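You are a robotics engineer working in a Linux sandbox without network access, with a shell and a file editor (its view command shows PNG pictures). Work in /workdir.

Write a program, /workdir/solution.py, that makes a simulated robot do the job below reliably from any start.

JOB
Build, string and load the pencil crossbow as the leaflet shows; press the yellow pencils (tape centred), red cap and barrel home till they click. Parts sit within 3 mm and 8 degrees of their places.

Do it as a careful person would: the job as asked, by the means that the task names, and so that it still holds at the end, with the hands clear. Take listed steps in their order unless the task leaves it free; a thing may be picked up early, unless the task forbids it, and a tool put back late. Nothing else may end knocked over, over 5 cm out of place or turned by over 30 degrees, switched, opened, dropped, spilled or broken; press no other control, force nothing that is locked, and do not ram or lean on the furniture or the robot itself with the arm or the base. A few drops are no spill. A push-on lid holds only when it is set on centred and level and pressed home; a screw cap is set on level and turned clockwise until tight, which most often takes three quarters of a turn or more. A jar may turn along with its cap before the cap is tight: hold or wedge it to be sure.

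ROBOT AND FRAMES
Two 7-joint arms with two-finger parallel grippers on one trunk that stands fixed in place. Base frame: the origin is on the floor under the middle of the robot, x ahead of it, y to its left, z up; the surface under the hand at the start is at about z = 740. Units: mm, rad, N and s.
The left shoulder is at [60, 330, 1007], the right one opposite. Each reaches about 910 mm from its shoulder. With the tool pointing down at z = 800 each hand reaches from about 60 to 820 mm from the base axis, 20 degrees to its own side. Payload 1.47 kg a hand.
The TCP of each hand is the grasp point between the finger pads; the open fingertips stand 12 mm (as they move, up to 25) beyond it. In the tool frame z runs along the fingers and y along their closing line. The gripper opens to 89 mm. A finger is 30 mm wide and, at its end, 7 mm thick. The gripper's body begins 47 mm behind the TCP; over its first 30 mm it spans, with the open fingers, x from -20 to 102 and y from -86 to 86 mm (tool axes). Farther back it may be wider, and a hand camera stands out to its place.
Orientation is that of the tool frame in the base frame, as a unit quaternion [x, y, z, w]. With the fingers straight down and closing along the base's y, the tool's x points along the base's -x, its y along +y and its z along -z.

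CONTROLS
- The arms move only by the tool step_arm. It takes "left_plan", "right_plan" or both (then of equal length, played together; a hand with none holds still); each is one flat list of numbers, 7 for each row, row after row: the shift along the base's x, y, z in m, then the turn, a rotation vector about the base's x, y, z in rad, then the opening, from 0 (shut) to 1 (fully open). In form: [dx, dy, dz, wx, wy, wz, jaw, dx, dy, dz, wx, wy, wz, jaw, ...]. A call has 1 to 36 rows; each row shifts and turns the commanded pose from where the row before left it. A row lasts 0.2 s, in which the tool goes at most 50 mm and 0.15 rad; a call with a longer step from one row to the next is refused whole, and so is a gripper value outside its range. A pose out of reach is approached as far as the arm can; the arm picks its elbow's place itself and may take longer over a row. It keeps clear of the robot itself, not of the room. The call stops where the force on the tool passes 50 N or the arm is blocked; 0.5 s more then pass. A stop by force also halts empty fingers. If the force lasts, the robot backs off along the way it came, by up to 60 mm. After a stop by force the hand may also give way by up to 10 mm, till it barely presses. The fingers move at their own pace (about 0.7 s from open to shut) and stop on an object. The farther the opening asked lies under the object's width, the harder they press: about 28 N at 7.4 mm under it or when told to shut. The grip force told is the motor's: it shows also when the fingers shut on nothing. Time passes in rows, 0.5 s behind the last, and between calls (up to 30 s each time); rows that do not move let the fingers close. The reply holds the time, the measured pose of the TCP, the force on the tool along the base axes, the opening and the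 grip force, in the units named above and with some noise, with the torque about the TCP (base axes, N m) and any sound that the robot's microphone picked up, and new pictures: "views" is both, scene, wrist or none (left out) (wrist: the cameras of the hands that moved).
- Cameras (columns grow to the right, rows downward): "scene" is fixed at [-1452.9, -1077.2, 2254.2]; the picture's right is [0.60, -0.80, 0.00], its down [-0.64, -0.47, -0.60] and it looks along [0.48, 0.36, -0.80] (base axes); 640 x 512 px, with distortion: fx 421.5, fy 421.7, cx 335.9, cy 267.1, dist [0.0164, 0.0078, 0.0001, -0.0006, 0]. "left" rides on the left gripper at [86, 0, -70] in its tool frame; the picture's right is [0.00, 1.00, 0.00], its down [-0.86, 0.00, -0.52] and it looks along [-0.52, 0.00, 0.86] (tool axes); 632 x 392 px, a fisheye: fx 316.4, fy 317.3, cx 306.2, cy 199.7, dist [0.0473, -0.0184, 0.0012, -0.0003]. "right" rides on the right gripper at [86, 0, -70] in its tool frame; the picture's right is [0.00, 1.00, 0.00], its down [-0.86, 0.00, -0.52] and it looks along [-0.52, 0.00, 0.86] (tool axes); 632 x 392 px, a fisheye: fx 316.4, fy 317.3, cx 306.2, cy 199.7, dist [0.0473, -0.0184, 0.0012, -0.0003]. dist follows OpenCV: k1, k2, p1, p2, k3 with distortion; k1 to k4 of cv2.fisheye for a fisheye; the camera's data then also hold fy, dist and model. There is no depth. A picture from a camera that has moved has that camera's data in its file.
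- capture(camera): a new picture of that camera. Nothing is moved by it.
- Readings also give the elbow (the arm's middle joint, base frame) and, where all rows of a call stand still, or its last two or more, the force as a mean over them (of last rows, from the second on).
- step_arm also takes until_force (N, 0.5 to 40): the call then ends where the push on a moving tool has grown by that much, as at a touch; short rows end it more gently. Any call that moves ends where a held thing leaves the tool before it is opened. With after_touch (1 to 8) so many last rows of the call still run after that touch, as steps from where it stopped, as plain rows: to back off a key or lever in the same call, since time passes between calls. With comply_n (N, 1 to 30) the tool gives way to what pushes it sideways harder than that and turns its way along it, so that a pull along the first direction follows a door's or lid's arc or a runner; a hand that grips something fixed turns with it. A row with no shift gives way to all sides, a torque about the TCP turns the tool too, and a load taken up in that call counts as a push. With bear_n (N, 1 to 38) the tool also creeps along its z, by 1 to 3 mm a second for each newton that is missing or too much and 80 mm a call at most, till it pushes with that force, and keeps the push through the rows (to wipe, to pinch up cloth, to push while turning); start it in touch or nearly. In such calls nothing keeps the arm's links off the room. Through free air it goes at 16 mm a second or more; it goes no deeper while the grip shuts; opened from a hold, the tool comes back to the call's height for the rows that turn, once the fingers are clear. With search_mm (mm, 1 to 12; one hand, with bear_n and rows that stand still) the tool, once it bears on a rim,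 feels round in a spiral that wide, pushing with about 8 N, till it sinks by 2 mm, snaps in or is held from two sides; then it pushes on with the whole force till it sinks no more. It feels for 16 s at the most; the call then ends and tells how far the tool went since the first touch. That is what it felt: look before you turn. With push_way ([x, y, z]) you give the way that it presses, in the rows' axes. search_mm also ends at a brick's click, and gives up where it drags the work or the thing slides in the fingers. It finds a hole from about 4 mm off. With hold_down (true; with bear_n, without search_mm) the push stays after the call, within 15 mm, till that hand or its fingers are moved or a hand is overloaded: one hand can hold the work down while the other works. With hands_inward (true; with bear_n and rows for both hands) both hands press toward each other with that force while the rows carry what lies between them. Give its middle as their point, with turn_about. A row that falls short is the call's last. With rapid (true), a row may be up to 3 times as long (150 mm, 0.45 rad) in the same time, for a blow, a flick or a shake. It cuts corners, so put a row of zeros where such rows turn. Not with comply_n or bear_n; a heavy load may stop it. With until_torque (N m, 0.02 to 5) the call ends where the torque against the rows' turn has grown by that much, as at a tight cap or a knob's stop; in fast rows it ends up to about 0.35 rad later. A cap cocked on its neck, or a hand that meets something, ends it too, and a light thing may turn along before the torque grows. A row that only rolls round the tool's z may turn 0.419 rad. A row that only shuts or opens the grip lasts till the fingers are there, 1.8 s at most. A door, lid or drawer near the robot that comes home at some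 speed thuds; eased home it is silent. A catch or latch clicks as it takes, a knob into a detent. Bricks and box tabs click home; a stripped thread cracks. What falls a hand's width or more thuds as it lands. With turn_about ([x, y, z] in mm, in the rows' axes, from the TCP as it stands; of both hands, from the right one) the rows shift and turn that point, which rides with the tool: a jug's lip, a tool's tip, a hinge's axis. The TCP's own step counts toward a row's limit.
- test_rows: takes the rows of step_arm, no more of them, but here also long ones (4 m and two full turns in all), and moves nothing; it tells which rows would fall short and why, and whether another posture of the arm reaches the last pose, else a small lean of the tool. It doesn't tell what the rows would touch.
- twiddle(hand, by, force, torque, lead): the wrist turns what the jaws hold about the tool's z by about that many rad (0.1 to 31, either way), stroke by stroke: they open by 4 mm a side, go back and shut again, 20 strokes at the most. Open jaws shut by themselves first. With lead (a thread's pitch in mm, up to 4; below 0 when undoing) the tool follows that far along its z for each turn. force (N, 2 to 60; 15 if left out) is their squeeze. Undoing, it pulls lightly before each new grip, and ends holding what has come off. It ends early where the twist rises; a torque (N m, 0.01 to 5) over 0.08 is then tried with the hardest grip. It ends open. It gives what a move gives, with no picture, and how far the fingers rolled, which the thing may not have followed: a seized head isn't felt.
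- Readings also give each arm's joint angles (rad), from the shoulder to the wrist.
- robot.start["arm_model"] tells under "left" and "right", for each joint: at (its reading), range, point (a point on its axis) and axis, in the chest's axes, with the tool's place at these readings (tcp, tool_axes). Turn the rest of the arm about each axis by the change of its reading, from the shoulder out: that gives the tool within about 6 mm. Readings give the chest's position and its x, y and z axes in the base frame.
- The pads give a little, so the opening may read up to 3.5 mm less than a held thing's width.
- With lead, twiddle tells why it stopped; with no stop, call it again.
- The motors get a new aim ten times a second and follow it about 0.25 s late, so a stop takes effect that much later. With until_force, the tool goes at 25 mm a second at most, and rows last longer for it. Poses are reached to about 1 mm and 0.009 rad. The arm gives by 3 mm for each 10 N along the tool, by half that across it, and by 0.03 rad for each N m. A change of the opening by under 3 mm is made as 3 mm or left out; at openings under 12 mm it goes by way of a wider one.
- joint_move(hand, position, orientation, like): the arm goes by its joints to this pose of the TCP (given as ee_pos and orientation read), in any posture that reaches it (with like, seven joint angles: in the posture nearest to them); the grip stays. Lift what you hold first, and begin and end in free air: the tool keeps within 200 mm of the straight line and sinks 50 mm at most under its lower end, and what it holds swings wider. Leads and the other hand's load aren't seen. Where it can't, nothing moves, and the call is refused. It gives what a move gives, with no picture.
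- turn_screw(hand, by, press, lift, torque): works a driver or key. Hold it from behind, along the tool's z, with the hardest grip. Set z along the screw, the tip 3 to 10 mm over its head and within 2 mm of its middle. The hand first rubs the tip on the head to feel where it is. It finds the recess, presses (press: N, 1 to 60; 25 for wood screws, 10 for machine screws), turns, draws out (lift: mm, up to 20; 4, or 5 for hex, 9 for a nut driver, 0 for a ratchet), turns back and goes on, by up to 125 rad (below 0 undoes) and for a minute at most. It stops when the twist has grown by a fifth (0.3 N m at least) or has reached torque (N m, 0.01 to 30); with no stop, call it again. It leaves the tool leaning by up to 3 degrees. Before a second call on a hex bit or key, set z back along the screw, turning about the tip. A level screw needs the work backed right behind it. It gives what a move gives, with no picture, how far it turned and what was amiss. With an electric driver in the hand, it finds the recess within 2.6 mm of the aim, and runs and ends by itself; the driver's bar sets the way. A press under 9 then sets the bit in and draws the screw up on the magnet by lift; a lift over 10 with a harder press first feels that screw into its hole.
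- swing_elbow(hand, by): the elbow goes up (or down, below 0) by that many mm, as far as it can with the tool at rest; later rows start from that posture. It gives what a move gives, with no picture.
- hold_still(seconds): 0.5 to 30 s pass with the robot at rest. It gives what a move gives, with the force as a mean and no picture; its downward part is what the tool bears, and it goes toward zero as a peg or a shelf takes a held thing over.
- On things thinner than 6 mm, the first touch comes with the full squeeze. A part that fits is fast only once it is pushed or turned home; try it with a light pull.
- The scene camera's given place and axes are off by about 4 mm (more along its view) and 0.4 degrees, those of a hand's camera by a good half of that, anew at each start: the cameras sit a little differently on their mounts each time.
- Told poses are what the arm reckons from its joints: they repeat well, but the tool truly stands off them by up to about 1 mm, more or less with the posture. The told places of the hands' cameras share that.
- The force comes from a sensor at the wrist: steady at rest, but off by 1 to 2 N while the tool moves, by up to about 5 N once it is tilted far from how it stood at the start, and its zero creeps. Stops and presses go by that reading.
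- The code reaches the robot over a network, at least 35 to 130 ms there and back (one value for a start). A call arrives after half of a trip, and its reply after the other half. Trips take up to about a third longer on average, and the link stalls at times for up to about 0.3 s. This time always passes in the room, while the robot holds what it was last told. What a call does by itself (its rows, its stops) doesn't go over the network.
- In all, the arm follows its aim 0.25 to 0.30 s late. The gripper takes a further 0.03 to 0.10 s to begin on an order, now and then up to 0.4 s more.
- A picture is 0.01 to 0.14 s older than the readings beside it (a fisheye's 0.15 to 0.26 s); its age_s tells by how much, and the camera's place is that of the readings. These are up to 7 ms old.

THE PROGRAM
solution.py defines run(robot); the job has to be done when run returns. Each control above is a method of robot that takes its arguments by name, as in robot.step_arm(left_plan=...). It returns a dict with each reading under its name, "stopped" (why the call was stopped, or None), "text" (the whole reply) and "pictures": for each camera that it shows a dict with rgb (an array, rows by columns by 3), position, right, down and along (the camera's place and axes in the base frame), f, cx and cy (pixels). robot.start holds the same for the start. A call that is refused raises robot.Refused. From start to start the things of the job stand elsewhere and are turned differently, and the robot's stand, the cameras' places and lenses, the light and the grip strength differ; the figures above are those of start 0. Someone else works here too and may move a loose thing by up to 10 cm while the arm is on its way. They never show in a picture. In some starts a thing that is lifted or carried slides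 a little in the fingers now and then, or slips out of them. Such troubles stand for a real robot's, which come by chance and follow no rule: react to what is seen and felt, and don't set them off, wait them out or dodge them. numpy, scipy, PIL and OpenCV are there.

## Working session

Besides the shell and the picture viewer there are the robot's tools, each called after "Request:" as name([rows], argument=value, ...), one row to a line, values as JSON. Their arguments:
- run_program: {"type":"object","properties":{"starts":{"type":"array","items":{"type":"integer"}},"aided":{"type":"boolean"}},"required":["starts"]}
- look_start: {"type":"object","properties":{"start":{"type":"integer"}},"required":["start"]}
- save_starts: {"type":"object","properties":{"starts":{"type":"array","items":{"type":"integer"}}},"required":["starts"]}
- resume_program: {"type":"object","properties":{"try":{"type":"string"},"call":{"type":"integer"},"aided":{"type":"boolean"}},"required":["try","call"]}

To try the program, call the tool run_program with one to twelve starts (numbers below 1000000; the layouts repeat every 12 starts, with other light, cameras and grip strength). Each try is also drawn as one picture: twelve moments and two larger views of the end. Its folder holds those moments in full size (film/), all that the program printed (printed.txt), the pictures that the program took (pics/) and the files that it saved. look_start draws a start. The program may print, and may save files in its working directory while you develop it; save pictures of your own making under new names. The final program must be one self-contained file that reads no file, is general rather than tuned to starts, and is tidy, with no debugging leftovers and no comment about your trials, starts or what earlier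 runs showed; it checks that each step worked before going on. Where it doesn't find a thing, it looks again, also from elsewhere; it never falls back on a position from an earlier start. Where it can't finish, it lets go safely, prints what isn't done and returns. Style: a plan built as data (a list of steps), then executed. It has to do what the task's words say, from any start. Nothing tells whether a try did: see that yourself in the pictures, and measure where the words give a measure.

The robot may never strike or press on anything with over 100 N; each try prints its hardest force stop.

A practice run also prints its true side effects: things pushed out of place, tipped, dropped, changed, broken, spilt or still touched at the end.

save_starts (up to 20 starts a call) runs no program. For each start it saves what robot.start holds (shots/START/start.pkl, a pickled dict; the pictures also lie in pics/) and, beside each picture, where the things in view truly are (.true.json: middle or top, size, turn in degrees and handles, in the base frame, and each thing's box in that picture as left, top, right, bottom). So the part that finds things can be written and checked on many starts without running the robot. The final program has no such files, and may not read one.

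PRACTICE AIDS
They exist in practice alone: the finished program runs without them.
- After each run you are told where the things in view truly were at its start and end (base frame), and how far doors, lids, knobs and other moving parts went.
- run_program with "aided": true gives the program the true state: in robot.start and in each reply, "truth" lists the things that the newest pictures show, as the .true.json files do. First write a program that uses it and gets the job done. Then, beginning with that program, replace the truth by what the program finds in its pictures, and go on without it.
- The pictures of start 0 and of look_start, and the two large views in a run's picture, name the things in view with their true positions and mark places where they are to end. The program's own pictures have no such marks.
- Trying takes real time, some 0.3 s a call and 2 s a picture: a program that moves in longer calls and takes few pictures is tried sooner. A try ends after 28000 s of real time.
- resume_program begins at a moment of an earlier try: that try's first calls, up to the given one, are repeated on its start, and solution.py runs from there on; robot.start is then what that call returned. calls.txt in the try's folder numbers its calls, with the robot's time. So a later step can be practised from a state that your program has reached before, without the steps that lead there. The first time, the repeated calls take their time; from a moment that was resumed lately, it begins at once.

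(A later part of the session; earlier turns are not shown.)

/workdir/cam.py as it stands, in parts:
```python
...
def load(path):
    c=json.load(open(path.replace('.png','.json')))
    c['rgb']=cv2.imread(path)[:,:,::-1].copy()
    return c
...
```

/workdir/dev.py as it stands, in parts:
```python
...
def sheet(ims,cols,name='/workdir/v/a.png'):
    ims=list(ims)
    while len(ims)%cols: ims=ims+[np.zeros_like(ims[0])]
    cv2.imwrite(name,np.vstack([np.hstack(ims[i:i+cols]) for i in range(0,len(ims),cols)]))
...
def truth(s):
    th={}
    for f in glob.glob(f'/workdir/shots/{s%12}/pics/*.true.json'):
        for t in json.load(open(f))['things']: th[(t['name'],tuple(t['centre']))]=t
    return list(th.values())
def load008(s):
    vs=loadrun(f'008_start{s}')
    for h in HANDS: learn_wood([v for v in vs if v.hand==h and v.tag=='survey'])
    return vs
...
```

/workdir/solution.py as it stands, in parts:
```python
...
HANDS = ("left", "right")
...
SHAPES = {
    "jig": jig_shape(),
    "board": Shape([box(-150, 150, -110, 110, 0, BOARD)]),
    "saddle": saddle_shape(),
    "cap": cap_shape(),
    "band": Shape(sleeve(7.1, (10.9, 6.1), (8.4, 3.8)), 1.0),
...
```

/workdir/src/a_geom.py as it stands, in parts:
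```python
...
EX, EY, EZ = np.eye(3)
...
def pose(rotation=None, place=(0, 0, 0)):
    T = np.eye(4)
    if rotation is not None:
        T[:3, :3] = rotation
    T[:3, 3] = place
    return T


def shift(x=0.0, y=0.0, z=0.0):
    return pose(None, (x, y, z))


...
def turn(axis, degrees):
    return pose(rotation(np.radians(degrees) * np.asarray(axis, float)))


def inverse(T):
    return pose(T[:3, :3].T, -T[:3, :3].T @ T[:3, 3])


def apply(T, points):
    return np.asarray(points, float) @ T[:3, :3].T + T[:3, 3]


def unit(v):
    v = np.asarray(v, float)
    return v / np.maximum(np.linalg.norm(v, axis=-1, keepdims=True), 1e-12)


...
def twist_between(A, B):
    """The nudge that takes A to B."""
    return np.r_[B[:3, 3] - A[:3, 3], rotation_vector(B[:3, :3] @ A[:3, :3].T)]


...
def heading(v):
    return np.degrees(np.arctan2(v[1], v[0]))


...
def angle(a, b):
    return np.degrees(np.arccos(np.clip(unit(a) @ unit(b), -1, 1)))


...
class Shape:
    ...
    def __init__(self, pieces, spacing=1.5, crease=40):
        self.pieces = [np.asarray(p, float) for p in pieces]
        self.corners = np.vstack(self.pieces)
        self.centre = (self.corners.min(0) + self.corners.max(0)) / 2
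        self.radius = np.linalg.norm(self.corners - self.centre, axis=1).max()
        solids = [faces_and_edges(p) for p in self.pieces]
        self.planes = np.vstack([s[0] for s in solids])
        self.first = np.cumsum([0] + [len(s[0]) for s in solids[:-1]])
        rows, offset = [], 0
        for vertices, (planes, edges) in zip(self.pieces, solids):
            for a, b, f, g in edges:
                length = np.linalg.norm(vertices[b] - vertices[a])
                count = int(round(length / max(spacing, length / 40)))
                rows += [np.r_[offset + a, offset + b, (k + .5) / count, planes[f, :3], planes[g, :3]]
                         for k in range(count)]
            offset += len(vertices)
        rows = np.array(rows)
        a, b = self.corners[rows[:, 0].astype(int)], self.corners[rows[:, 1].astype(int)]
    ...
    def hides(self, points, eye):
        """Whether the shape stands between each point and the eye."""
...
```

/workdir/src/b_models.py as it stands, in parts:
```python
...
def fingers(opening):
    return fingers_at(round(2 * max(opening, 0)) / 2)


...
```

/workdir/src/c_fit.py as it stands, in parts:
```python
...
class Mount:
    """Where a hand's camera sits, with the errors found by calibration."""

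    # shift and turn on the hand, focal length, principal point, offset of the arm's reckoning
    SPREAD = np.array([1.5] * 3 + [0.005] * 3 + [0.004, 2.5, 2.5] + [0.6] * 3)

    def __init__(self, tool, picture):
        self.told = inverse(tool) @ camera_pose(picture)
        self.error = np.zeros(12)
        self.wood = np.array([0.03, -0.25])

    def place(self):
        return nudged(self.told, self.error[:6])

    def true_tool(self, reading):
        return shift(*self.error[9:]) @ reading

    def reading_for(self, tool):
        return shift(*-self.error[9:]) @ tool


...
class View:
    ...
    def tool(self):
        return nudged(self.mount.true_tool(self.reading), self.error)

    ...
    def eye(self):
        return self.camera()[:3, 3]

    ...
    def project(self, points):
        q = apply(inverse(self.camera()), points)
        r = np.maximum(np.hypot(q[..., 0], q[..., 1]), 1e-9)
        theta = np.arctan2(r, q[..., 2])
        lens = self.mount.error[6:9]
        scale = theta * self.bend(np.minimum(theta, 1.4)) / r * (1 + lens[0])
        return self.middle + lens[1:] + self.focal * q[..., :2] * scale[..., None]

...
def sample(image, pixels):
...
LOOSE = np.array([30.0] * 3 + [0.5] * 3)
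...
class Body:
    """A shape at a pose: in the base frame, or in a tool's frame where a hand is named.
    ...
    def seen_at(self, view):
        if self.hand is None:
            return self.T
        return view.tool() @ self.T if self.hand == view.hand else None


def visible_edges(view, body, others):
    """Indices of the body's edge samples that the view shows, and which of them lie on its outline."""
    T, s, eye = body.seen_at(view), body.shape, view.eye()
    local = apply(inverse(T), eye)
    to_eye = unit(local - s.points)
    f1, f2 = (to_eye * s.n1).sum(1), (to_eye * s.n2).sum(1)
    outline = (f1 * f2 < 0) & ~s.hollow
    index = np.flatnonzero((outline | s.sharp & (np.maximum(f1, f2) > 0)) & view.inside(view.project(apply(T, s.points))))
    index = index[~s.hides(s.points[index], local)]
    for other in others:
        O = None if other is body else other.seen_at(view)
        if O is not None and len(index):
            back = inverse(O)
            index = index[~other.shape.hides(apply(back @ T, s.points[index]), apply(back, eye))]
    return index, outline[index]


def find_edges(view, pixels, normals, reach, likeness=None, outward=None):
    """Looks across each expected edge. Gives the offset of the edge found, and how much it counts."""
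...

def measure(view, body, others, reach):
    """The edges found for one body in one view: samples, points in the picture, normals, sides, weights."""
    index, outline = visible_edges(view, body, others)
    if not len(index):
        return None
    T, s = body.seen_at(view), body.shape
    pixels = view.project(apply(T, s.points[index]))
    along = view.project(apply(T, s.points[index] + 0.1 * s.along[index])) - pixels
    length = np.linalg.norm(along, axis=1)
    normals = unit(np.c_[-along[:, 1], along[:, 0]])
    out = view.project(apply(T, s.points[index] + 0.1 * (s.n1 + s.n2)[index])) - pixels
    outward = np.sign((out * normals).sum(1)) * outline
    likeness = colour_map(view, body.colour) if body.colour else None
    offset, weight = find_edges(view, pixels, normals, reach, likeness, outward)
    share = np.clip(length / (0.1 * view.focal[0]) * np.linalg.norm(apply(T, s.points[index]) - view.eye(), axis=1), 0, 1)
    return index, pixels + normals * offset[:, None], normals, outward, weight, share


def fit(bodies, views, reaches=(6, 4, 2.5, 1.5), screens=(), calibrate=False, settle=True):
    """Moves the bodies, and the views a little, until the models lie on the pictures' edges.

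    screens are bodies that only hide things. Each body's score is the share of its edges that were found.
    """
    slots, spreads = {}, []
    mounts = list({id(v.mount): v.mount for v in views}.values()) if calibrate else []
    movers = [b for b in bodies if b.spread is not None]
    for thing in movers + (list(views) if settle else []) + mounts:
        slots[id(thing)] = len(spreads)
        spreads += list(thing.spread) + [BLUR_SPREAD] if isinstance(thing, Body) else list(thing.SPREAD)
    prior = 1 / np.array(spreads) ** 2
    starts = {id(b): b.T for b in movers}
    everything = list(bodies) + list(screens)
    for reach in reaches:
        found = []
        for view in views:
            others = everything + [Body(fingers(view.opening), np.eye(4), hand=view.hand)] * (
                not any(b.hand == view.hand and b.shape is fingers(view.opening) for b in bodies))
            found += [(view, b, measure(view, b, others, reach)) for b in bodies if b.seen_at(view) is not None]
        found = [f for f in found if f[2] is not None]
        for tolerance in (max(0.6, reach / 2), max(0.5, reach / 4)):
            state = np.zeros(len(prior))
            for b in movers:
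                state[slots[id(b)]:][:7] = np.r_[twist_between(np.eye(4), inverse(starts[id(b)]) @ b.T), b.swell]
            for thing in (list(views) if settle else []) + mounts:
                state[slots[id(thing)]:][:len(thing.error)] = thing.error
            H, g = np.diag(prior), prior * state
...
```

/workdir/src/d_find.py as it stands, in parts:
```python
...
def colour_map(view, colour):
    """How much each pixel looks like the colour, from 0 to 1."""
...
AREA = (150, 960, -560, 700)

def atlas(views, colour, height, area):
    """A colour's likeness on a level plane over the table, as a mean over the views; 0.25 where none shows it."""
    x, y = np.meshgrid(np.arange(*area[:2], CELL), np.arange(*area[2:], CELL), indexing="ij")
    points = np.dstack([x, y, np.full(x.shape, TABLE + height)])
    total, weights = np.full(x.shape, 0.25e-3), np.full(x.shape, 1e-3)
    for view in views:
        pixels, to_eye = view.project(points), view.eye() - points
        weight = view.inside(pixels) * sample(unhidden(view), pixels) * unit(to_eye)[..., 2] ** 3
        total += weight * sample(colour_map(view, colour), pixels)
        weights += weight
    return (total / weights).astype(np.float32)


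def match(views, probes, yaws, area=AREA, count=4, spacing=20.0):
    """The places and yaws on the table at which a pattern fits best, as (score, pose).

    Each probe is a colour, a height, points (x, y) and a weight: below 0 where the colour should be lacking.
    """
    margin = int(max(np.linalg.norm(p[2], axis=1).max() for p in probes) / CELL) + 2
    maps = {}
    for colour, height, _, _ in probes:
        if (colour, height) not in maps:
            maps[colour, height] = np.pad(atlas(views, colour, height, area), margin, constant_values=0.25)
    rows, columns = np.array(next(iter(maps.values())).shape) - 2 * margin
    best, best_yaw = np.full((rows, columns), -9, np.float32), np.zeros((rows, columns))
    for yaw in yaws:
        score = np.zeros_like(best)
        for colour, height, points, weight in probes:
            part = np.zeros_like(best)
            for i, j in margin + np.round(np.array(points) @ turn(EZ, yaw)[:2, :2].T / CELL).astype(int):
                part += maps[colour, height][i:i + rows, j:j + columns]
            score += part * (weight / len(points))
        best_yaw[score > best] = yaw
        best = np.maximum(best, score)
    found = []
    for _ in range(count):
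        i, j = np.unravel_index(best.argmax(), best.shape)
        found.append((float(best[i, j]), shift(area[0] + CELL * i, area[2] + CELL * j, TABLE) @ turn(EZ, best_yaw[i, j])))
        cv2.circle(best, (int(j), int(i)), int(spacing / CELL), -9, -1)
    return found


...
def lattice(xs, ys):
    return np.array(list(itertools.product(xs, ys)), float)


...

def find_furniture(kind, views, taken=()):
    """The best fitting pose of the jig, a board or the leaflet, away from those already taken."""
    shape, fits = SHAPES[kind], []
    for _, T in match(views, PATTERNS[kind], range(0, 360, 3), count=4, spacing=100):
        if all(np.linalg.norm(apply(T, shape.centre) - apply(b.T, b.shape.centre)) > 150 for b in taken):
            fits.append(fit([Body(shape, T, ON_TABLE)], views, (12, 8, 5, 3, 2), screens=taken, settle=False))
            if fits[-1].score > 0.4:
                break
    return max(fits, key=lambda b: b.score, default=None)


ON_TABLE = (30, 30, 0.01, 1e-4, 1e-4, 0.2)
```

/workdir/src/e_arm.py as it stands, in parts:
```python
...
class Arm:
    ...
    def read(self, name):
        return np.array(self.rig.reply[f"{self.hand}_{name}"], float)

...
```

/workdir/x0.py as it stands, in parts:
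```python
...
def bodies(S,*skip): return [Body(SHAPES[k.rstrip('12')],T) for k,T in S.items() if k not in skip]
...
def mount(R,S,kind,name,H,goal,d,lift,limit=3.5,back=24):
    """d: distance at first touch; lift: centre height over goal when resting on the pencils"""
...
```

View /workdir/v/a.png

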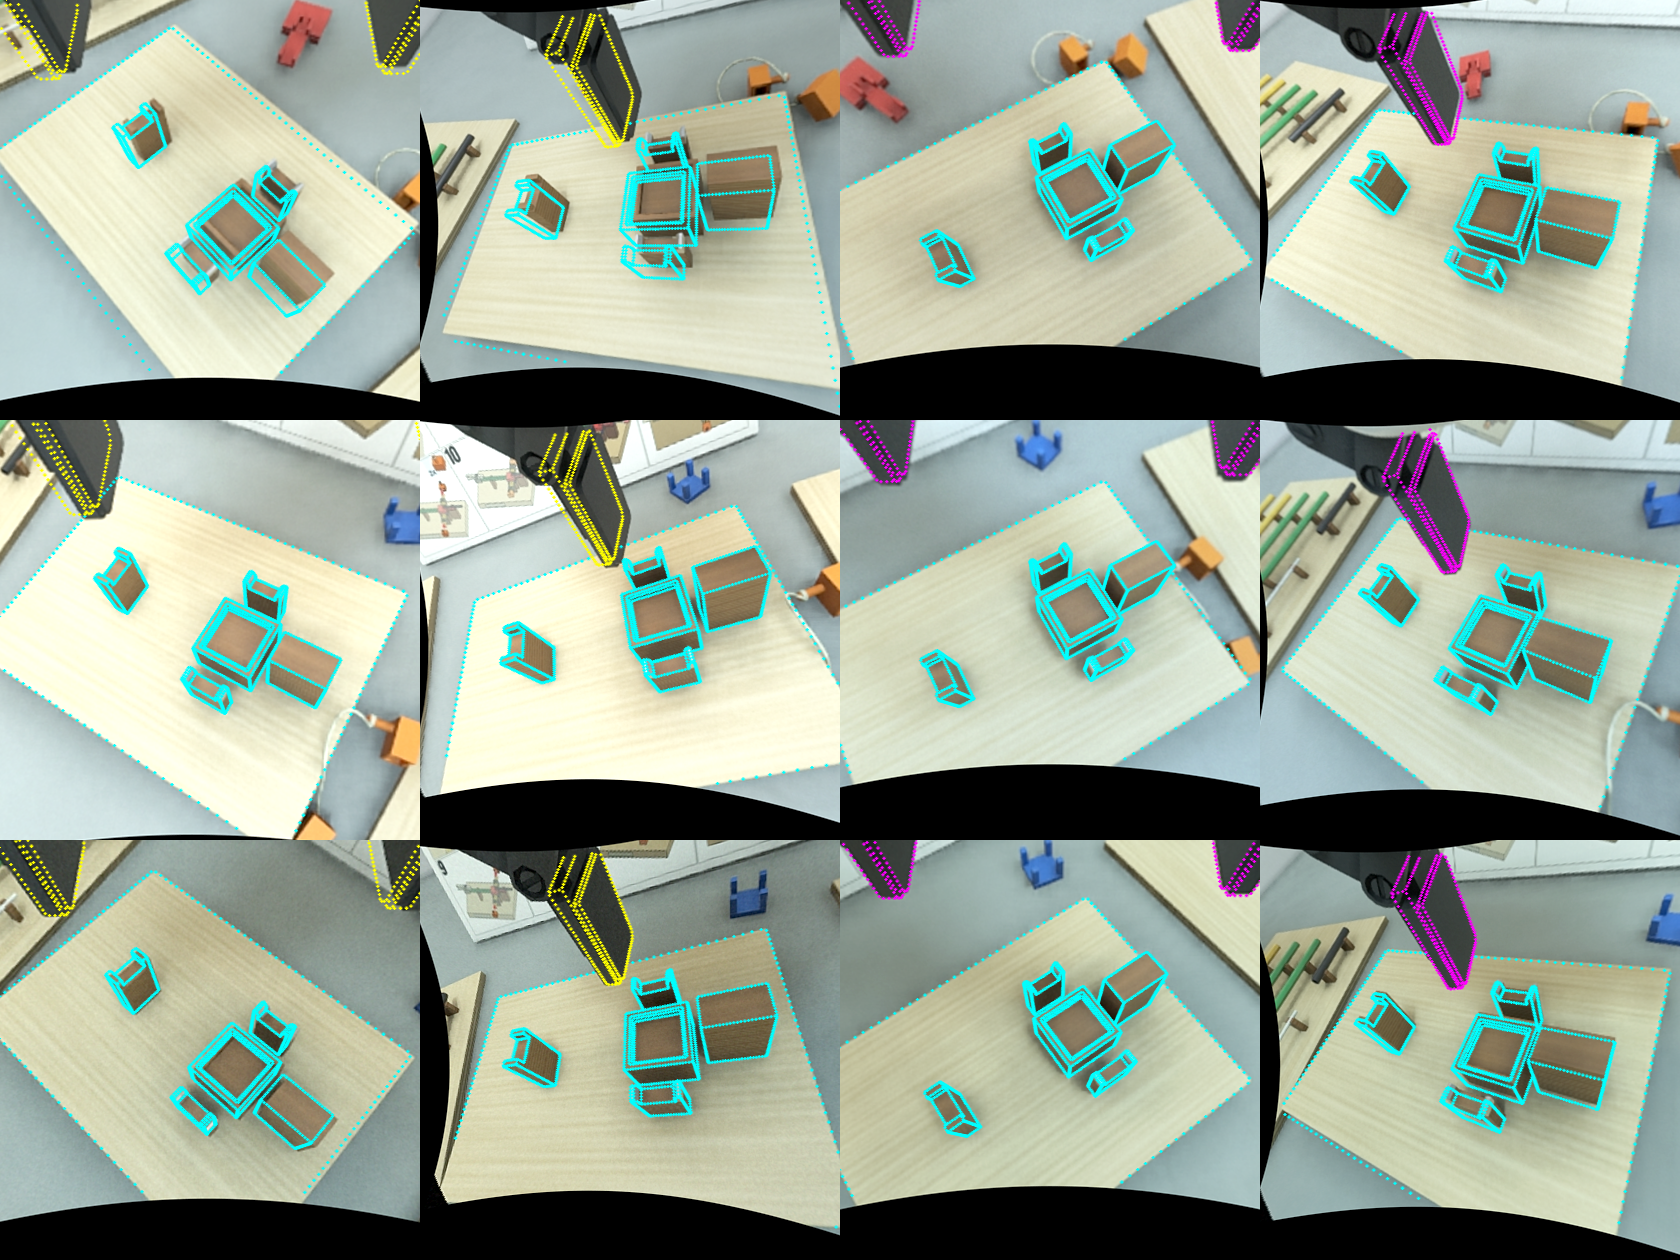

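```bash
cd /workdir && python - <<'E'
s=open('src/c_fit.py').read()
a=s.index('def measure('); b=s.index('def fit(')
s=s[:a]+'''def expected_edges(view, body, others, most=None):
    """The body's edge samples in the picture: indices, pixels, normals, outward sides, and shares of a full sample."""
    index, outline = visible_edges(view, body, others, most)
    T, s = body.seen_at(view), body.shape
    points = s.points[index]
    pixels, along, out = view.project(apply(T, [points, points + 0.1 * s.along[index], points + 0.1 * (s.n1 + s.n2)[index]]))
    along = along - pixels
    normals = unit(np.c_[-along[:, 1], along[:, 0]])
    outward = np.sign(((out - pixels) * normals).sum(1)) * outline
    share = np.linalg.norm(along, axis=1) / (0.1 * view.focal[0]) * np.linalg.norm(apply(T, points) - view.eye(), axis=1)
    return index, pixels, normals, outward, np.clip(share, 0, 1)


def measure(view, body, others, reach):
    """As expected_edges, but with the pixels at which edges were found, and with their weights."""
    index, pixels, normals, outward, share = expected_edges(view, body, others)
    if not len(index):
        return None
    likeness = colour_map(view, body.colour) if body.colour in HUES else None
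    offset, weight = find_edges(view, pixels, normals, reach, likeness, outward)
    return index, pixels + normals * offset[:, None], normals, outward, weight, share


def edge_field(view, colour):
    """Blurred edge strength by doubled direction, and the gradient of the colour's likeness."""
    if ("edges", colour) not in view.maps:
        gx, gy = (cv2.Sobel(view.smooth, -1, *d, scale=0.125) / (view.smooth.mean(2, keepdims=True) + 20) for d in ((1, 0), (0, 1)))
        doubled = np.dstack([(gx * gx - gy * gy).sum(2), 2 * (gx * gy).sum(2)])
        power = np.linalg.norm(doubled, axis=2, keepdims=True)
        like = colour_map(view, colour) if colour in HUES else np.zeros(view.rgb.shape[:2], np.float32)
        field = np.dstack([doubled / (power + 0.05 ** 2)] + [cv2.Sobel(like, -1, *d, scale=0.5) for d in ((1, 0), (0, 1))])
        view.maps["edges", colour] = cv2.GaussianBlur(field, (0, 0), 1.5)
    return view.maps["edges", colour]


def align(body, views, shifts, screens=(), most=120):
    """Moves the body by that one of the shifts (outer axes) with which its edges agree best. Gives the agreement."""
    votes, total = np.zeros(len(shifts)), 1e-6
    for view in views:
        _, pixels, n, outward, share = expected_edges(view, body, list(screens) + own_fingers(view, [body]), most)
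        centre = apply(body.seen_at(view), body.shape.centre)
        moves = shifts if body.hand is None else shifts @ view.tool()[:3, :3].T
        field = sample(edge_field(view, body.colour), pixels + (view.project(centre + moves) - view.project(centre))[:, None])
        wanted = np.c_[n[:, 0] ** 2 - n[:, 1] ** 2, 2 * n[:, 0] * n[:, 1], -n * outward[:, None]] * share[:, None]
        votes += field.reshape(len(shifts), -1) @ wanted.ravel()
        total += share.sum()
    votes = votes / total - 0.001 * np.linalg.norm(shifts, axis=1)
    body.T = shift(*shifts[votes.argmax()]) @ body.T
    return votes.max()


def grid(*spans, step=1.0):
    return np.array(list(itertools.product(*[step * np.arange(-round(s / step), round(s / step) + 1) for s in spans])))


def own_fingers(view, bodies):
    """The fingers of the view's hand as a screen, unless they are among the bodies."""
    shape = fingers(view.opening)
    return [] if any(b.shape is shape and b.hand == view.hand for b in bodies) else [Body(shape, np.eye(4), hand=view.hand)]


'''+s[b:]
a=s.index("            others = everything + [Body(fingers"); b=s.index("            found += [(view, b")
s=s[:a]+"            others = everything + own_fingers(view, bodies)\n"+s[b:]
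s=s.replace("def visible_edges(view, body, others):","def visible_edges(view, body, others, most=None):")
s=s.replace('''    index = index[~s.hides(s.points[index], local)]
''','''    index = index[::1 + len(index) // (most or 9999)]
    index = index[~s.hides(s.points[index], local)]
''')
s=s.replace('''        if O is not None and len(index):
            back = inverse(O)
            index = index[~other.shape.hides(apply(back @ T, s.points[index]), apply(back, eye))]
''','''        if O is not None and len(index) and in_line(eye, apply(T, s.centre), s.radius, apply(O, other.shape.centre), other.shape.radius):
            back = inverse(O)
            index = index[~other.shape.hides(apply(back @ T, s.points[index]), apply(back, eye))]
''')
s=s.replace('''def visible_edges(''','''def in_line(eye, a, size_a, b, size_b):
    """Whether two balls may overlap as seen from the eye."""
    widths = [np.degrees(np.arcsin(size / d)) if size < d else 180
              for size, d in ((size_a, np.linalg.norm(a - eye)), (size_b, np.linalg.norm(b - eye)))]
    return angle(a - eye, b - eye) < sum(widths)


def visible_edges(''',1)
s+='''


def calibrate(jig, views):
    """Finds the errors of the cameras, and the jig's pose, from pictures of the jig and the open fingers."""
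    for view in views:
        alone = Body(jig.shape, jig.T, (8, 8, 8, 0.02, 0.02, 0.02))
        align(alone, [view], grid(14, 14, 0), most=400)
        fit([alone], [view], (6, 5, 4, 3, 2), settle=False)
        view.error = twist_between(view.mount.true_tool(view.reading), jig.T @ inverse(alone.T) @ view.tool())
    fit([jig], views, (2, 2, 2), calibrate=True)
    hands = [Body(fingers(v.opening), np.eye(4), hand=v.hand) for v in {v.hand: v for v in views}.values()]
    return fit([jig] + hands, views, (6, 4, 3, 2, 1.5), calibrate=True)
'''
s=s.replace("SPREAD = np.array([1.5] * 3 + [0.005] * 3 + [0.004, 2.5, 2.5] + [0.6] * 3)","SPREAD = np.array([2.0] * 3 + [0.005] * 3 + [0.004, 2.5, 2.5] + [0.6] * 3)")
open('src/c_fit.py','w').write(s)
E
cat > t2.py <<'E'
from dev import *
ims=[]
for s in range(12):
    al=load008(s); vs=[v for v in al if v.tag=='survey']; t0=time.time()
    m=match(vs,PATTERNS['jig'],range(0,360,3),spacing=60); J=Body(SHAPES['jig'],m[0][1],ON_TABLE)
    fit([J],vs,(12,8,5,3),settle=False)
    jv=[v for v in al if v.tag=='jig']
    calibrate(J,jv)
    F=[Body(fingers(88.8),np.eye(4),hand=h) for h in HANDS]
    fit([Body(J.shape,J.T)]+F,jv,(1.5,),settle=False)
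    print(s,round(J.score,2),[round(float(f.score),2) for f in F],apply(J.T,[-45,0,0])[:2],[t['centre'][:2] for t in truth(s) if 'jig' in t['name']],np.abs([v.error[:3] for v in jv]).max(0),round(time.time()-t0,1))
    for h in HANDS: e=[v for v in jv if v.hand==h][0].mount.error; print('    ',h,e[:3],np.degrees(e[3:6]),round(e[6]*100,2),e[7:])
    taken=[J]
    for k in ('rack','tray','leaflet'):
        m=match(vs,PATTERNS[k],range(0,360,3) if k!='leaflet' else range(-45,46,2),spacing=60)
        ok=[x for x in m if all(np.linalg.norm(apply(x[1],SHAPES[k].centre)-apply(b.T,b.shape.centre))>150 for b in taken)]
        b=fit([Body(SHAPES[k],ok[0][1],ON_TABLE)],vs,(6,4,3,2),screens=taken); taken.append(b)
        print('      ',k,b.T[:2,3],round(heading(b.T[:3,0]),1),round(b.score,2),end='')
    print()
    pickle.dump(dict(T=[b.T for b in taken],err={v.hand:v.mount.error for v in vs}),open(f'v/cal{s}.pkl','wb'))
E
python t2.py
```

```text
0 0.8 [0.57, 0.61] [391.16 183.96] [[391.0, 184.0]] [0.48 0.46 0.34] 1.5
     left [-0.66 -1.88 -1.94] [-0.07  0.06 -0.16] -0.5 [-0.25 -1.18 -0.13  0.38 -0.01]
     right [ 1.69  1.64 -0.99] [ 0.09 -0.01 -0.04] -0.41 [-0.15 -1.8   0.13 -0.38  0.66]
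       rack [373.85 456.69] -88.3 0.68       tray [ 400.03 -104.04] -90.0 0.67       leaflet [661.39 177.2 ] -9.6 0.43
1 0.79 [0.45, 0.44] [515.29  83.67] [[515.0, 84.0]] [0.42 0.77 0.5 ] 1.5
     left [1.56 0.39 0.16] [ 0.06  0.24 -0.12] -0.33 [-0.09 -2.09  0.17 -0.11  0.65]
     right [ 3.35 -2.51 -4.07] [ 0.15  0.11 -0.21] -0.45 [ 0.4  -2.13 -0.17  0.11  0.92]
       rack [507.08 366.59] -74.4 0.66       tray [ 500.9  -203.64] -89.9 0.71       leaflet [722.34  70.69] 2.5 0.49
2 0.82 [0.64, 0.49] [471.01  40.53] [[472.0, 41.0]] [0.67 0.82 0.65] 1.6
     left [-0.57  0.59  0.49] [ 0.08 -0.08 -0.19] -0.44 [ 0.38 -2.26 -0.59 -0.13  0.59]
     right [-5.09  1.34  4.16] [ 0.13 -0.02  0.12] -0.44 [-0.08 -2.31  0.59  0.13 -0.15]
       rack [473.17 307.64] -82.4 0.66       tray [ 449.95 -252.78] -89.8 0.66       leaflet [690.81  59.95] -5.6 0.44
3 0.8 [0.65, 0.68] [530.99 129.95] [[531.0, 130.0]] [0.65 0.64 0.5 ] 1.6
     left [-0.72  1.41  2.06] [ 0.1   0.04 -0.28] -0.3 [-0.84 -1.32 -0.22  0.08  0.51]
     right [-0.47  0.35  1.97] [0.   0.23 0.05] -0.39 [-1.17 -1.2   0.22 -0.08 -0.39]
       rack [482.88 420.64] -88.0 0.68       tray [ 492.42 -142.78] -91.6 0.69       leaflet [731.   130.71] 3.1 0.33
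4 0.8 [0.55, 0.63] [445.89 133.27] [[445.0, 134.0]] [0.49 0.54 0.29] 1.6
     left [-2.45 -0.62 -0.93] [ 0.27  0.08 -0.15] -0.34 [ 0.14 -1.31  0.12 -0.25  0.8 ]
     right [-1.74  1.93 -0.02] [-0.04 -0.02 -0.05] -0.35 [-1.03 -1.69 -0.12  0.25  0.56]
       rack [427.29 394.91] -87.4 0.66       tray [ 434.25 -181.94] -89.1 0.71       leaflet [711.12 147.92] 1.7 0.65
5 0.8 [0.56, 0.55] [622.93  63.68] [[622.0, 65.0]] [0.37 0.51 0.5 ] 1.6
     left [-2.05 -0.63 -2.86] [-0.09  0.05  0.02] -0.47 [-0.5  -2.2   0.18  0.07  0.54]
     right [-2.89  4.82 -0.23] [-0.05  0.24  0.03] -0.47 [-0.71 -1.34 -0.18 -0.07  0.49]
       rack [623.5  357.37] -79.8 0.65       tray [ 576.14 -205.59] -94.1 0.7       leaflet [830.1  104.97] -0.2 0.52
6 0.82 [0.46, 0.43] [482.91  92.26] [[482.0, 93.0]] [0.51 0.94 0.36] 1.6
     left [ 1.4  -1.96 -1.78] [-0.11  0.1   0.13] -0.47 [ 0.33 -2.56  0.21  0.18  0.63]
     right [-1.85  0.04  0.91] [ 0.04  0.26 -0.15] -0.56 [-0.28 -2.21 -0.21 -0.18  0.59]
       rack [476.15 364.26] -82.6 0.69       tray [ 430.45 -194.65] -92.8 0.64       leaflet [704.1   92.38] -3.7 0.41
7 0.78 [0.6, 0.67] [444.34 185.05] [[444.0, 185.0]] [0.3  0.53 0.36] 1.5
     left [-1.31 -0.69  1.07] [0.14 0.21 0.02] -0.12 [ 1.25 -2.27  0.44  0.13  0.77]
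     right [ 5.63  2.5  -3.84] [0.01 0.28 0.13] -0.26 [-1.06 -0.11 -0.44 -0.13 -0.08]
       rack [439.4 475. ] -96.3 0.69       tray [424.81 -91.29] -91.9 0.71       leaflet [710.4  193.61] -4.9 0.44
8 0.78 [0.58, 0.58] [395.17  35.83] [[394.0, 36.0]] [0.33 0.51 0.28] 1.5
     left [-0.58 -2.88  0.07] [-0.08  0.   -0.11] -0.32 [-0.16 -2.14 -0.43  0.15  0.04]
     right [-1.09  0.07  3.01] [-0.08  0.15  0.  ] -0.36 [-0.44 -1.56  0.43 -0.15  0.59]
       rack [384.   324.73] -85.2 0.67       tray [ 391.35 -262.48] -91.5 0.65       leaflet [627.    52.17] -2.3 0.46
9 0.78 [0.4, 0.38] [481.51 129.25] [[481.0, 129.0]] [0.5  1.   0.46] 1.6
     left [-2.49 -0.71 -0.2 ] [-0.07  0.03 -0.01] -0.32 [-0.07 -2.47 -0.04 -0.13  1.01]
     right [-4.52 -0.4   1.11] [-0.16  0.22  0.19] -0.36 [-0.38 -2.25  0.04  0.13  0.07]
       rack [459.36 424.64] -81.9 0.65       tray [ 450.41 -153.65] -90.1 0.63       leaflet [707.82 118.55] 5.2 0.56
10 0.79 [0.57, 0.67] [476.34 135.08] [[476.0, 135.0]] [0.36 0.84 0.37] 1.5
     left [ 1.03  3.68 -5.26] [0.2  0.09 0.  ] -0.32 [ 0.64 -1.63  0.19  0.2   0.62]
     right [ 0.79  0.   -1.03] [-0.12  0.03 -0.11] -0.43 [-1.02 -1.26 -0.19 -0.2  -0.22]
       rack [469.02 426.34] -77.7 0.66       tray [ 428.95 -144.11] -87.6 0.61       leaflet [677.47 124.14] 2.2 0.53
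11 0.8 [0.41, 0.42] [415.56  72.08] [[415.0, 72.0]] [0.83 0.78 0.27] 1.5
     left [-1.91 -0.03  2.32] [ 0.06  0.3  -0.06] -0.42 [ 0.09 -2.13  0.01  0.15  1.13]
     right [ 1.2   3.84 -4.89] [ 0.04  0.06 -0.08] -0.51 [-0.29 -2.34 -0.01 -0.15  0.95]
       rack [397.35 353.69] -75.6 0.67       tray [ 394.9  -208.51] -89.5 0.73       leaflet [656.07  68.36] -9.7 0.46
```

```bash
cd /workdir && python - <<'E'
s=open('src/c_fit.py').read()
s=s.replace("[2.0] * 3 + [0.005] * 3","[2.5] * 3 + [0.005] * 3")
s=s.replace('''def edge_field(view, colour):
    """Blurred edge strength by doubled direction, and the gradient of the colour's likeness."""
    if ("edges", colour) not in view.maps:''','''def edge_field(view, colour, blur):
    """Blurred edge strength by doubled direction, and the gradient of the colour's likeness."""
    if (colour, blur) not in view.maps:''')
s=s.replace('''view.maps["edges", colour] = cv2.GaussianBlur(field, (0, 0), 1.5)
    return view.maps["edges", colour]''','''view.maps[colour, blur] = cv2.GaussianBlur(field, (0, 0), blur) * blur / 1.5
    return view.maps[colour, blur]''')
s=s.replace("def align(body, views, shifts, screens=(), most=120):","def align(body, views, shifts, screens=(), most=120, blur=1.5):")
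s=s.replace("edge_field(view, body.colour)","edge_field(view, body.colour, blur)")
open('src/c_fit.py','w').write(s)
s=open('src/d_find.py').read()
s=s[:s.index('def find_furniture')]
s=s.replace('def atlas(views, colour, height, area):','def atlas(views, colour, height, area, screens):')
s=s.replace('''        total += weight * sample''','''        for body in screens:
            weight *= ~body.shape.hides(apply(inverse(body.T), points), apply(inverse(body.T), view.eye()))
        total += weight * sample''')
s=s.replace("area=AREA, count=4, spacing=20.0):","area=AREA, count=4, spacing=20.0, screens=()):").replace("atlas(views, colour, height, area), margin","atlas(views, colour, height, area, screens), margin")
s+='''ON_TABLE = (30, 30, 0.01, 1e-4, 1e-4, 0.2)
ON_AXIS = (30, 30, 30, 1e-3, 0.1, 0.1)
COLOURS = {"saddle": "blue", "cap": "red", "tip": "orange", "yellow": "yellow", "green": "green", "barrel": "black",
           "band": "pale", "peg": "pale", "dart": "pale"}
RODS = ("yellow", "green", "barrel", "dart")


def ring(radius, count=12):
    return radius * np.array([[np.cos(a), np.sin(a)] for a in 2 * np.pi * np.arange(count) / count])


def part_pattern(kind, z):
    """The probes for a part whose middle is at a height, and the yaws to try."""
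    colour = COLOURS[kind]
    if kind in ("saddle", "cap", "tip", "band"):
        inner, outer = {"saddle": (9, 28), "cap": (11, 48), "tip": (6, 36), "band": (4, 20)}[kind]
        return [(colour, z, np.vstack([ring(inner, 8), ring(inner / 2, 4)]), 1), (colour, z, ring(outer), -1)], [0]
    half, wide = {"yellow": (84, 10), "green": (84, 10), "barrel": (37, 10), "dart": (32, 7), "peg": (30, 18)}[kind]
    along = np.linspace(-half, half, 15)
    probes = [(colour, z, lattice(along[np.abs(along) > 15] if kind == "yellow" else along, [0]), 1),
              (colour, z, lattice(along, [-wide, wide]), -1)]
    if kind == "dart":
        return probes + [("pink", z, lattice([36, 40, 44], [-2, 2]), 1.5)], range(0, 360, 3)
    return probes + [(colour, z, lattice([-half - 12, half + 12], [0]), -0.3)], np.arange(0, 180, 3 if half < 50 else 1.5)


@functools.lru_cache(None)
def resting_attitudes(kind):
    """The ways in which a part can lie on a level top."""
    shape = SHAPES[kind]
    hull, ups = ConvexHull(shape.corners), []
    for corners, plane in zip(shape.corners[hull.simplices], hull.equations):
        foot = shape.weight_centre - (plane[:3] @ shape.weight_centre + plane[3]) * plane[:3]
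        if (np.linalg.lstsq(np.vstack([corners.T, np.ones(3)]), np.r_[foot, 1], rcond=None)[0] > -0.02).all():
            ups += [-plane[:3]] * all(angle(-plane[:3], up) > 10 for up in ups)
    return [pose(Rotation.align_vectors([EZ], [up])[0].as_matrix()) for up in ups]


def attitudes(kind, thorough):
    """Orientations from which to look for a part."""
    span = 90 if kind == "saddle" else 180 if kind == "band" else 360
    resting = [turn(EZ, yaw) @ R for R in resting_attitudes(kind) for yaw in range(0, 360, 12)]
    leaning = [turn(EZ, yaw) @ turn(EZ, way) @ turn(EX, 20) @ turn(EZ, -way) for yaw in range(0, span, 12) for way in range(0, 360, 60)]
    any_way = [pose(R) for R in Rotation.random(900 * (kind == "tip"), random_state=1).as_matrix()]
    return resting + (leaning + any_way) * thorough


def recognise(kind, place, views, screens, thorough=True):
    """The best fitting pose of a part that was spotted at a place."""
    shape, colour, tried = SHAPES[kind], COLOURS[kind], []
    scale = np.mean([v.focal[0] / np.linalg.norm(v.eye() - place) for v in views])
    shifts = grid(6, 6, 8, step=2)
    for R in attitudes(kind, thorough):
        body = Body(shape, shift(*place) @ R @ shift(*-shape.weight_centre), LOOSE, colour=colour)
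        tried.append((align(body, views, shifts, most=100, blur=max(1.5, round(1.2 * scale))), body))
    fits = []
    for _, body in sorted(tried, key=lambda t: -t[0])[:10]:
        align(body, views, grid(3, 3, 3), screens)
        fits.append(fit([body], views, (3 * scale, 2 * scale, 3, 2, 1.5), screens, settle=False))
    return sorted(fits, key=lambda b: -b.score)
'''
open('src/d_find.py','w').write(s)
s=open('src/a_geom.py').read()
s=s.replace('''        rows, offset = [], 0
''','''        volumes = [ConvexHull(p).volume for p in self.pieces]
        self.weight_centre = np.average([p.mean(0) for p in self.pieces], axis=0, weights=volumes)
        rows, offset = [], 0
''')
open('src/a_geom.py','w').write(s)
E
cat >> dev.py <<'E'
NAMES={'saddle':'cross saddle','cap':'cross cap','tip':'string tip','band':'wound band','peg':'banded clothes peg','yellow':'taped pencil','green':'stock pencil','barrel':'short barrel','dart':'eraser-tipped dart'}
def loadcal(s):
    al=load008(s); c=pickle.load(open(f'/workdir/v/cal{s}.pkl','rb'))
    for v in al: v.mount.error=c['err'][v.hand]
    return al,[Body(SHAPES[k],T) for k,T in zip(('jig','rack','tray','leaflet'),c['T'])]
E
cat > t3.py <<'E'
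from dev import *
for k in ('saddle','cap','tip','band','peg'): print(k,SHAPES[k].weight_centre,[round(angle(R[2,:3],EZ)) for R in resting_attitudes(k)],len(attitudes(k,True)))
for s in range(12):
    al,F=loadcal(s); vs=[v for v in al if v.tag=='survey']; t0=time.time()
    out=''
    for k in COLOURS:
        tt=np.array([t['centre'] for t in truth(s) if t['name']==NAMES[k]])
        pr,yaws=part_pattern(k,25 if k in RODS else 16)
        m=match(vs,pr,yaws,count=6 if k in('band','peg') else 3,screens=F[3:],spacing=20 if k not in('yellow','green','barrel','dart','peg','cap') else 32)
        out+=f'{k}: '+' '.join(f'{sc:.2f}'+(lambda d:f'[{d:.0f}]' if d<20 else '')(np.linalg.norm(tt[:,:2]-T[:2,3],axis=1).min() if len(tt) else 99) for sc,T in m)+' | '
    print(s,out,round(time.time()-t0,1))
E
python t3.py
```

```text
saddle [0.   0.   5.13] [0, 90, 90, 180, 90, 90] 228
cap [12.14 -0.    7.55] [90, 180, 0, 90, 90, 90, 90, 90] 420
tip [ 0.85 -0.    1.13] [121, 121, 134, 90, 90, 90, 90, 0] 1320
band [0. 0. 0.] [180, 90, 90, 90, 90, 0] 270
peg [-0.55  0.    8.7 ] [0, 108, 90, 90, 42, 180, 108] 390
0 saddle: 0.94[5] 0.32 0.31 | cap: 0.98[16] 0.52 0.48[19] | tip: 0.96[7] 0.82[7] 0.47[12] | yellow: 0.98[2] 0.98[1] 0.51 | green: 0.98[0] 0.92[1] 0.71 | barrel: 0.72[2] 0.48 0.47 | band: 0.95[3] 0.78 0.76 0.76[2] 0.76 0.74 | peg: 0.86 0.78 0.77 0.65[5] 0.63 0.61 | dart: 2.07[1] 1.62 1.53 |  2.3
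1 saddle: 0.95[4] 0.38[14] 0.22 | cap: 0.96[10] 0.52 0.46 | tip: 0.95[11] 0.89[6] 0.64[7] | yellow: 0.96[1] 0.95[1] 0.50 | green: 0.83[2] 0.81[1] 0.68 | barrel: 0.88[2] 0.54 0.53 | band: 0.89 0.88[4] 0.79 0.76 0.74 0.69 | peg: 0.72 0.66 0.66 0.65 0.65 0.64 | dart: 1.75[1] 1.23 1.20 |  2.3
2 saddle: 0.94[4] 0.26[16] 0.23[14] | cap: 0.95[14] 0.55[19] 0.53 | tip: 0.99[5] 0.98[10] 0.52[18] | yellow: 0.86[1] 0.84[1] 0.45 | green: 0.75[6] 0.72[2] 0.53 | barrel: 0.76[1] 0.75 0.74 | band: 0.85 0.79 0.78 0.77 0.77 0.76[1] | peg: 0.87 0.83 0.68 0.67 0.57 0.56 | dart: 1.57[1] 1.37 1.33 |  2.3
3 saddle: 0.89[6] 0.29 0.27[12] | cap: 0.93[11] 0.53[20] 0.50 | tip: 0.98[4] 0.93[9] 0.61[13] | yellow: 0.97[1] 0.97[1] 0.49 | green: 0.89[1] 0.86[1] 0.62 | barrel: 0.79[1] 0.44 0.42 | band: 0.90[1] 0.81 0.78 0.78 0.78 0.78 | peg: 0.83 0.78 0.76 0.75 0.69 0.65 | dart: 1.80[5] 1.44 1.35 |  2.3
4 saddle: 0.94[3] 0.37[17] 0.36[16] | cap: 0.93[8] 0.54 0.51 | tip: 0.98[10] 0.96[8] 0.32[15] | yellow: 0.96[0] 0.96[2] 0.49 | green: 0.81[2] 0.79[1] 0.61 | barrel: 0.74[1] 0.56 0.54 | band: 0.82 0.79 0.78[3] 0.77 0.76 0.75 | peg: 0.83 0.81 0.72 0.68 0.62 0.61 | dart: 1.87[1] 1.45 1.40 |  2.3
5 saddle: 0.94[7] 0.41 0.32[11] | cap: 0.93[18] 0.58 0.50[16] | tip: 0.89[11] 0.88[4] 0.41[18] | yellow: 0.91[3] 0.87[1] 0.46 | green: 0.77[3] 0.74[4] 0.58 | barrel: 0.81[2] 0.49 0.46 | band: 0.84[5] 0.80 0.79 0.78 0.77 0.74 | peg: 0.84 0.74 0.73 0.72 0.71 0.69 | dart: 1.69[2] 1.35 1.31 |  2.3
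6 saddle: 0.94[5] 0.32[16] 0.31 | cap: 0.97[18] 0.57[14] 0.53 | tip: 0.98[5] 0.97[3] 0.74[13] | yellow: 0.95[2] 0.93[3] 0.49 | green: 0.82[11] 0.81[4] 0.62[19] | barrel: 0.82[3] 0.67 0.65 | band: 0.83[4] 0.81 0.81 0.80 0.78[4] 0.77 | peg: 0.81 0.79 0.65 0.64 0.62 0.61 | dart: 1.59[3] 1.41 1.31 |  2.3
7 saddle: 0.97[2] 0.30 0.28 | cap: 0.93[9] 0.58 0.58 | tip: 0.89[10] 0.88[8] 0.36[20] | yellow: 0.97[1] 0.96[0] 0.49 | green: 0.90[2] 0.89[1] 0.66 | barrel: 0.74[1] 0.58 0.52 | band: 0.91[4] 0.82 0.82 0.75 0.70[6] 0.70 | peg: 0.82 0.74 0.68 0.64 0.63 0.58 | dart: 1.95[1] 1.55 1.44 |  2.2
8 saddle: 0.96[3] 0.35[16] 0.27[16] | cap: 0.97[10] 0.55 0.45 | tip: 0.98[10] 0.81[5] 0.50[9] | yellow: 0.99[1] 0.96[1] 0.49 | green: 0.95[2] 0.92[2] 0.63 | barrel: 0.70[2] 0.40 0.40 | band: 0.87[2] 0.86 0.82[6] 0.79 0.68 0.65 | peg: 0.79 0.70 0.66 0.56 0.46 0.46 | dart: 2.06[5] 1.54 1.46 |  2.3
9 saddle: 0.90[7] 0.36[13] 0.31 | cap: 0.98[10] 0.54 0.42 | tip: 0.97[5] 0.79[13] 0.57[15] | yellow: 0.95[2] 0.95[2] 0.49 | green: 0.90[3] 0.85[3] 0.68 | barrel: 0.82[2] 0.55 0.52 | band: 0.80 0.77[2] 0.77 0.77 0.77 0.75 | peg: 0.74 0.74 0.69 0.68 0.64 0.58 | dart: 1.89[3] 1.47 1.47 |  2.3
10 saddle: 0.98[3] 0.34 0.30[16] | cap: 0.94[10] 0.56 0.44 | tip: 0.91[6] 0.90[8] 0.60[11] | yellow: 0.95[3] 0.95[1] 0.49 | green: 0.81[2] 0.81[4] 0.56 | barrel: 0.89[2] 0.67 0.63 | band: 0.82 0.79 0.77 0.76 0.75[3] 0.73 | peg: 0.80 0.78 0.70 0.65 0.61 0.58 | dart: 1.77[4] 1.32 1.27 |  2.3
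11 saddle: 0.87[4] 0.29 0.26[18] | cap: 0.98[14] 0.55 0.53[17] | tip: 0.99[3] 0.98[4] 0.48[16] | yellow: 0.95[0] 0.92[4] 0.50 | green: 0.86[2] 0.81[3] 0.64 | barrel: 0.66[3] 0.44 0.41 | band: 0.84[4] 0.75 0.70 0.69 0.69 0.67 | peg: 0.90 0.86 0.65 0.60 0.56[6] 0.54 | dart: 1.71[1] 1.44 1.38 |  2.3
```

```bash
cd /workdir && cat > t4.py <<'E'
from dev import *
ims=[]
for s in (0,1,2,4,9,10):
    al,F=loadcal(s); vs=[v for v in al if v.tag=='survey']
    A=atlas(vs,'pale',16,AREA,F[3:]); im=cv2.cvtColor(cv2.resize((255*A).astype(np.uint8),None,fx=2,fy=2),cv2.COLOR_GRAY2BGR)
    for t in truth(s):
        if t['name'] in(NAMES['band'],NAMES['peg']): cv2.circle(im,(int((t['centre'][1]-AREA[2])/1.5),int((t['centre'][0]-AREA[0])/1.5)),30,(0,255,0),1)
    ims.append(im)
sheet(ims,2)
E
python t4.py
```

```text
(no output)
```

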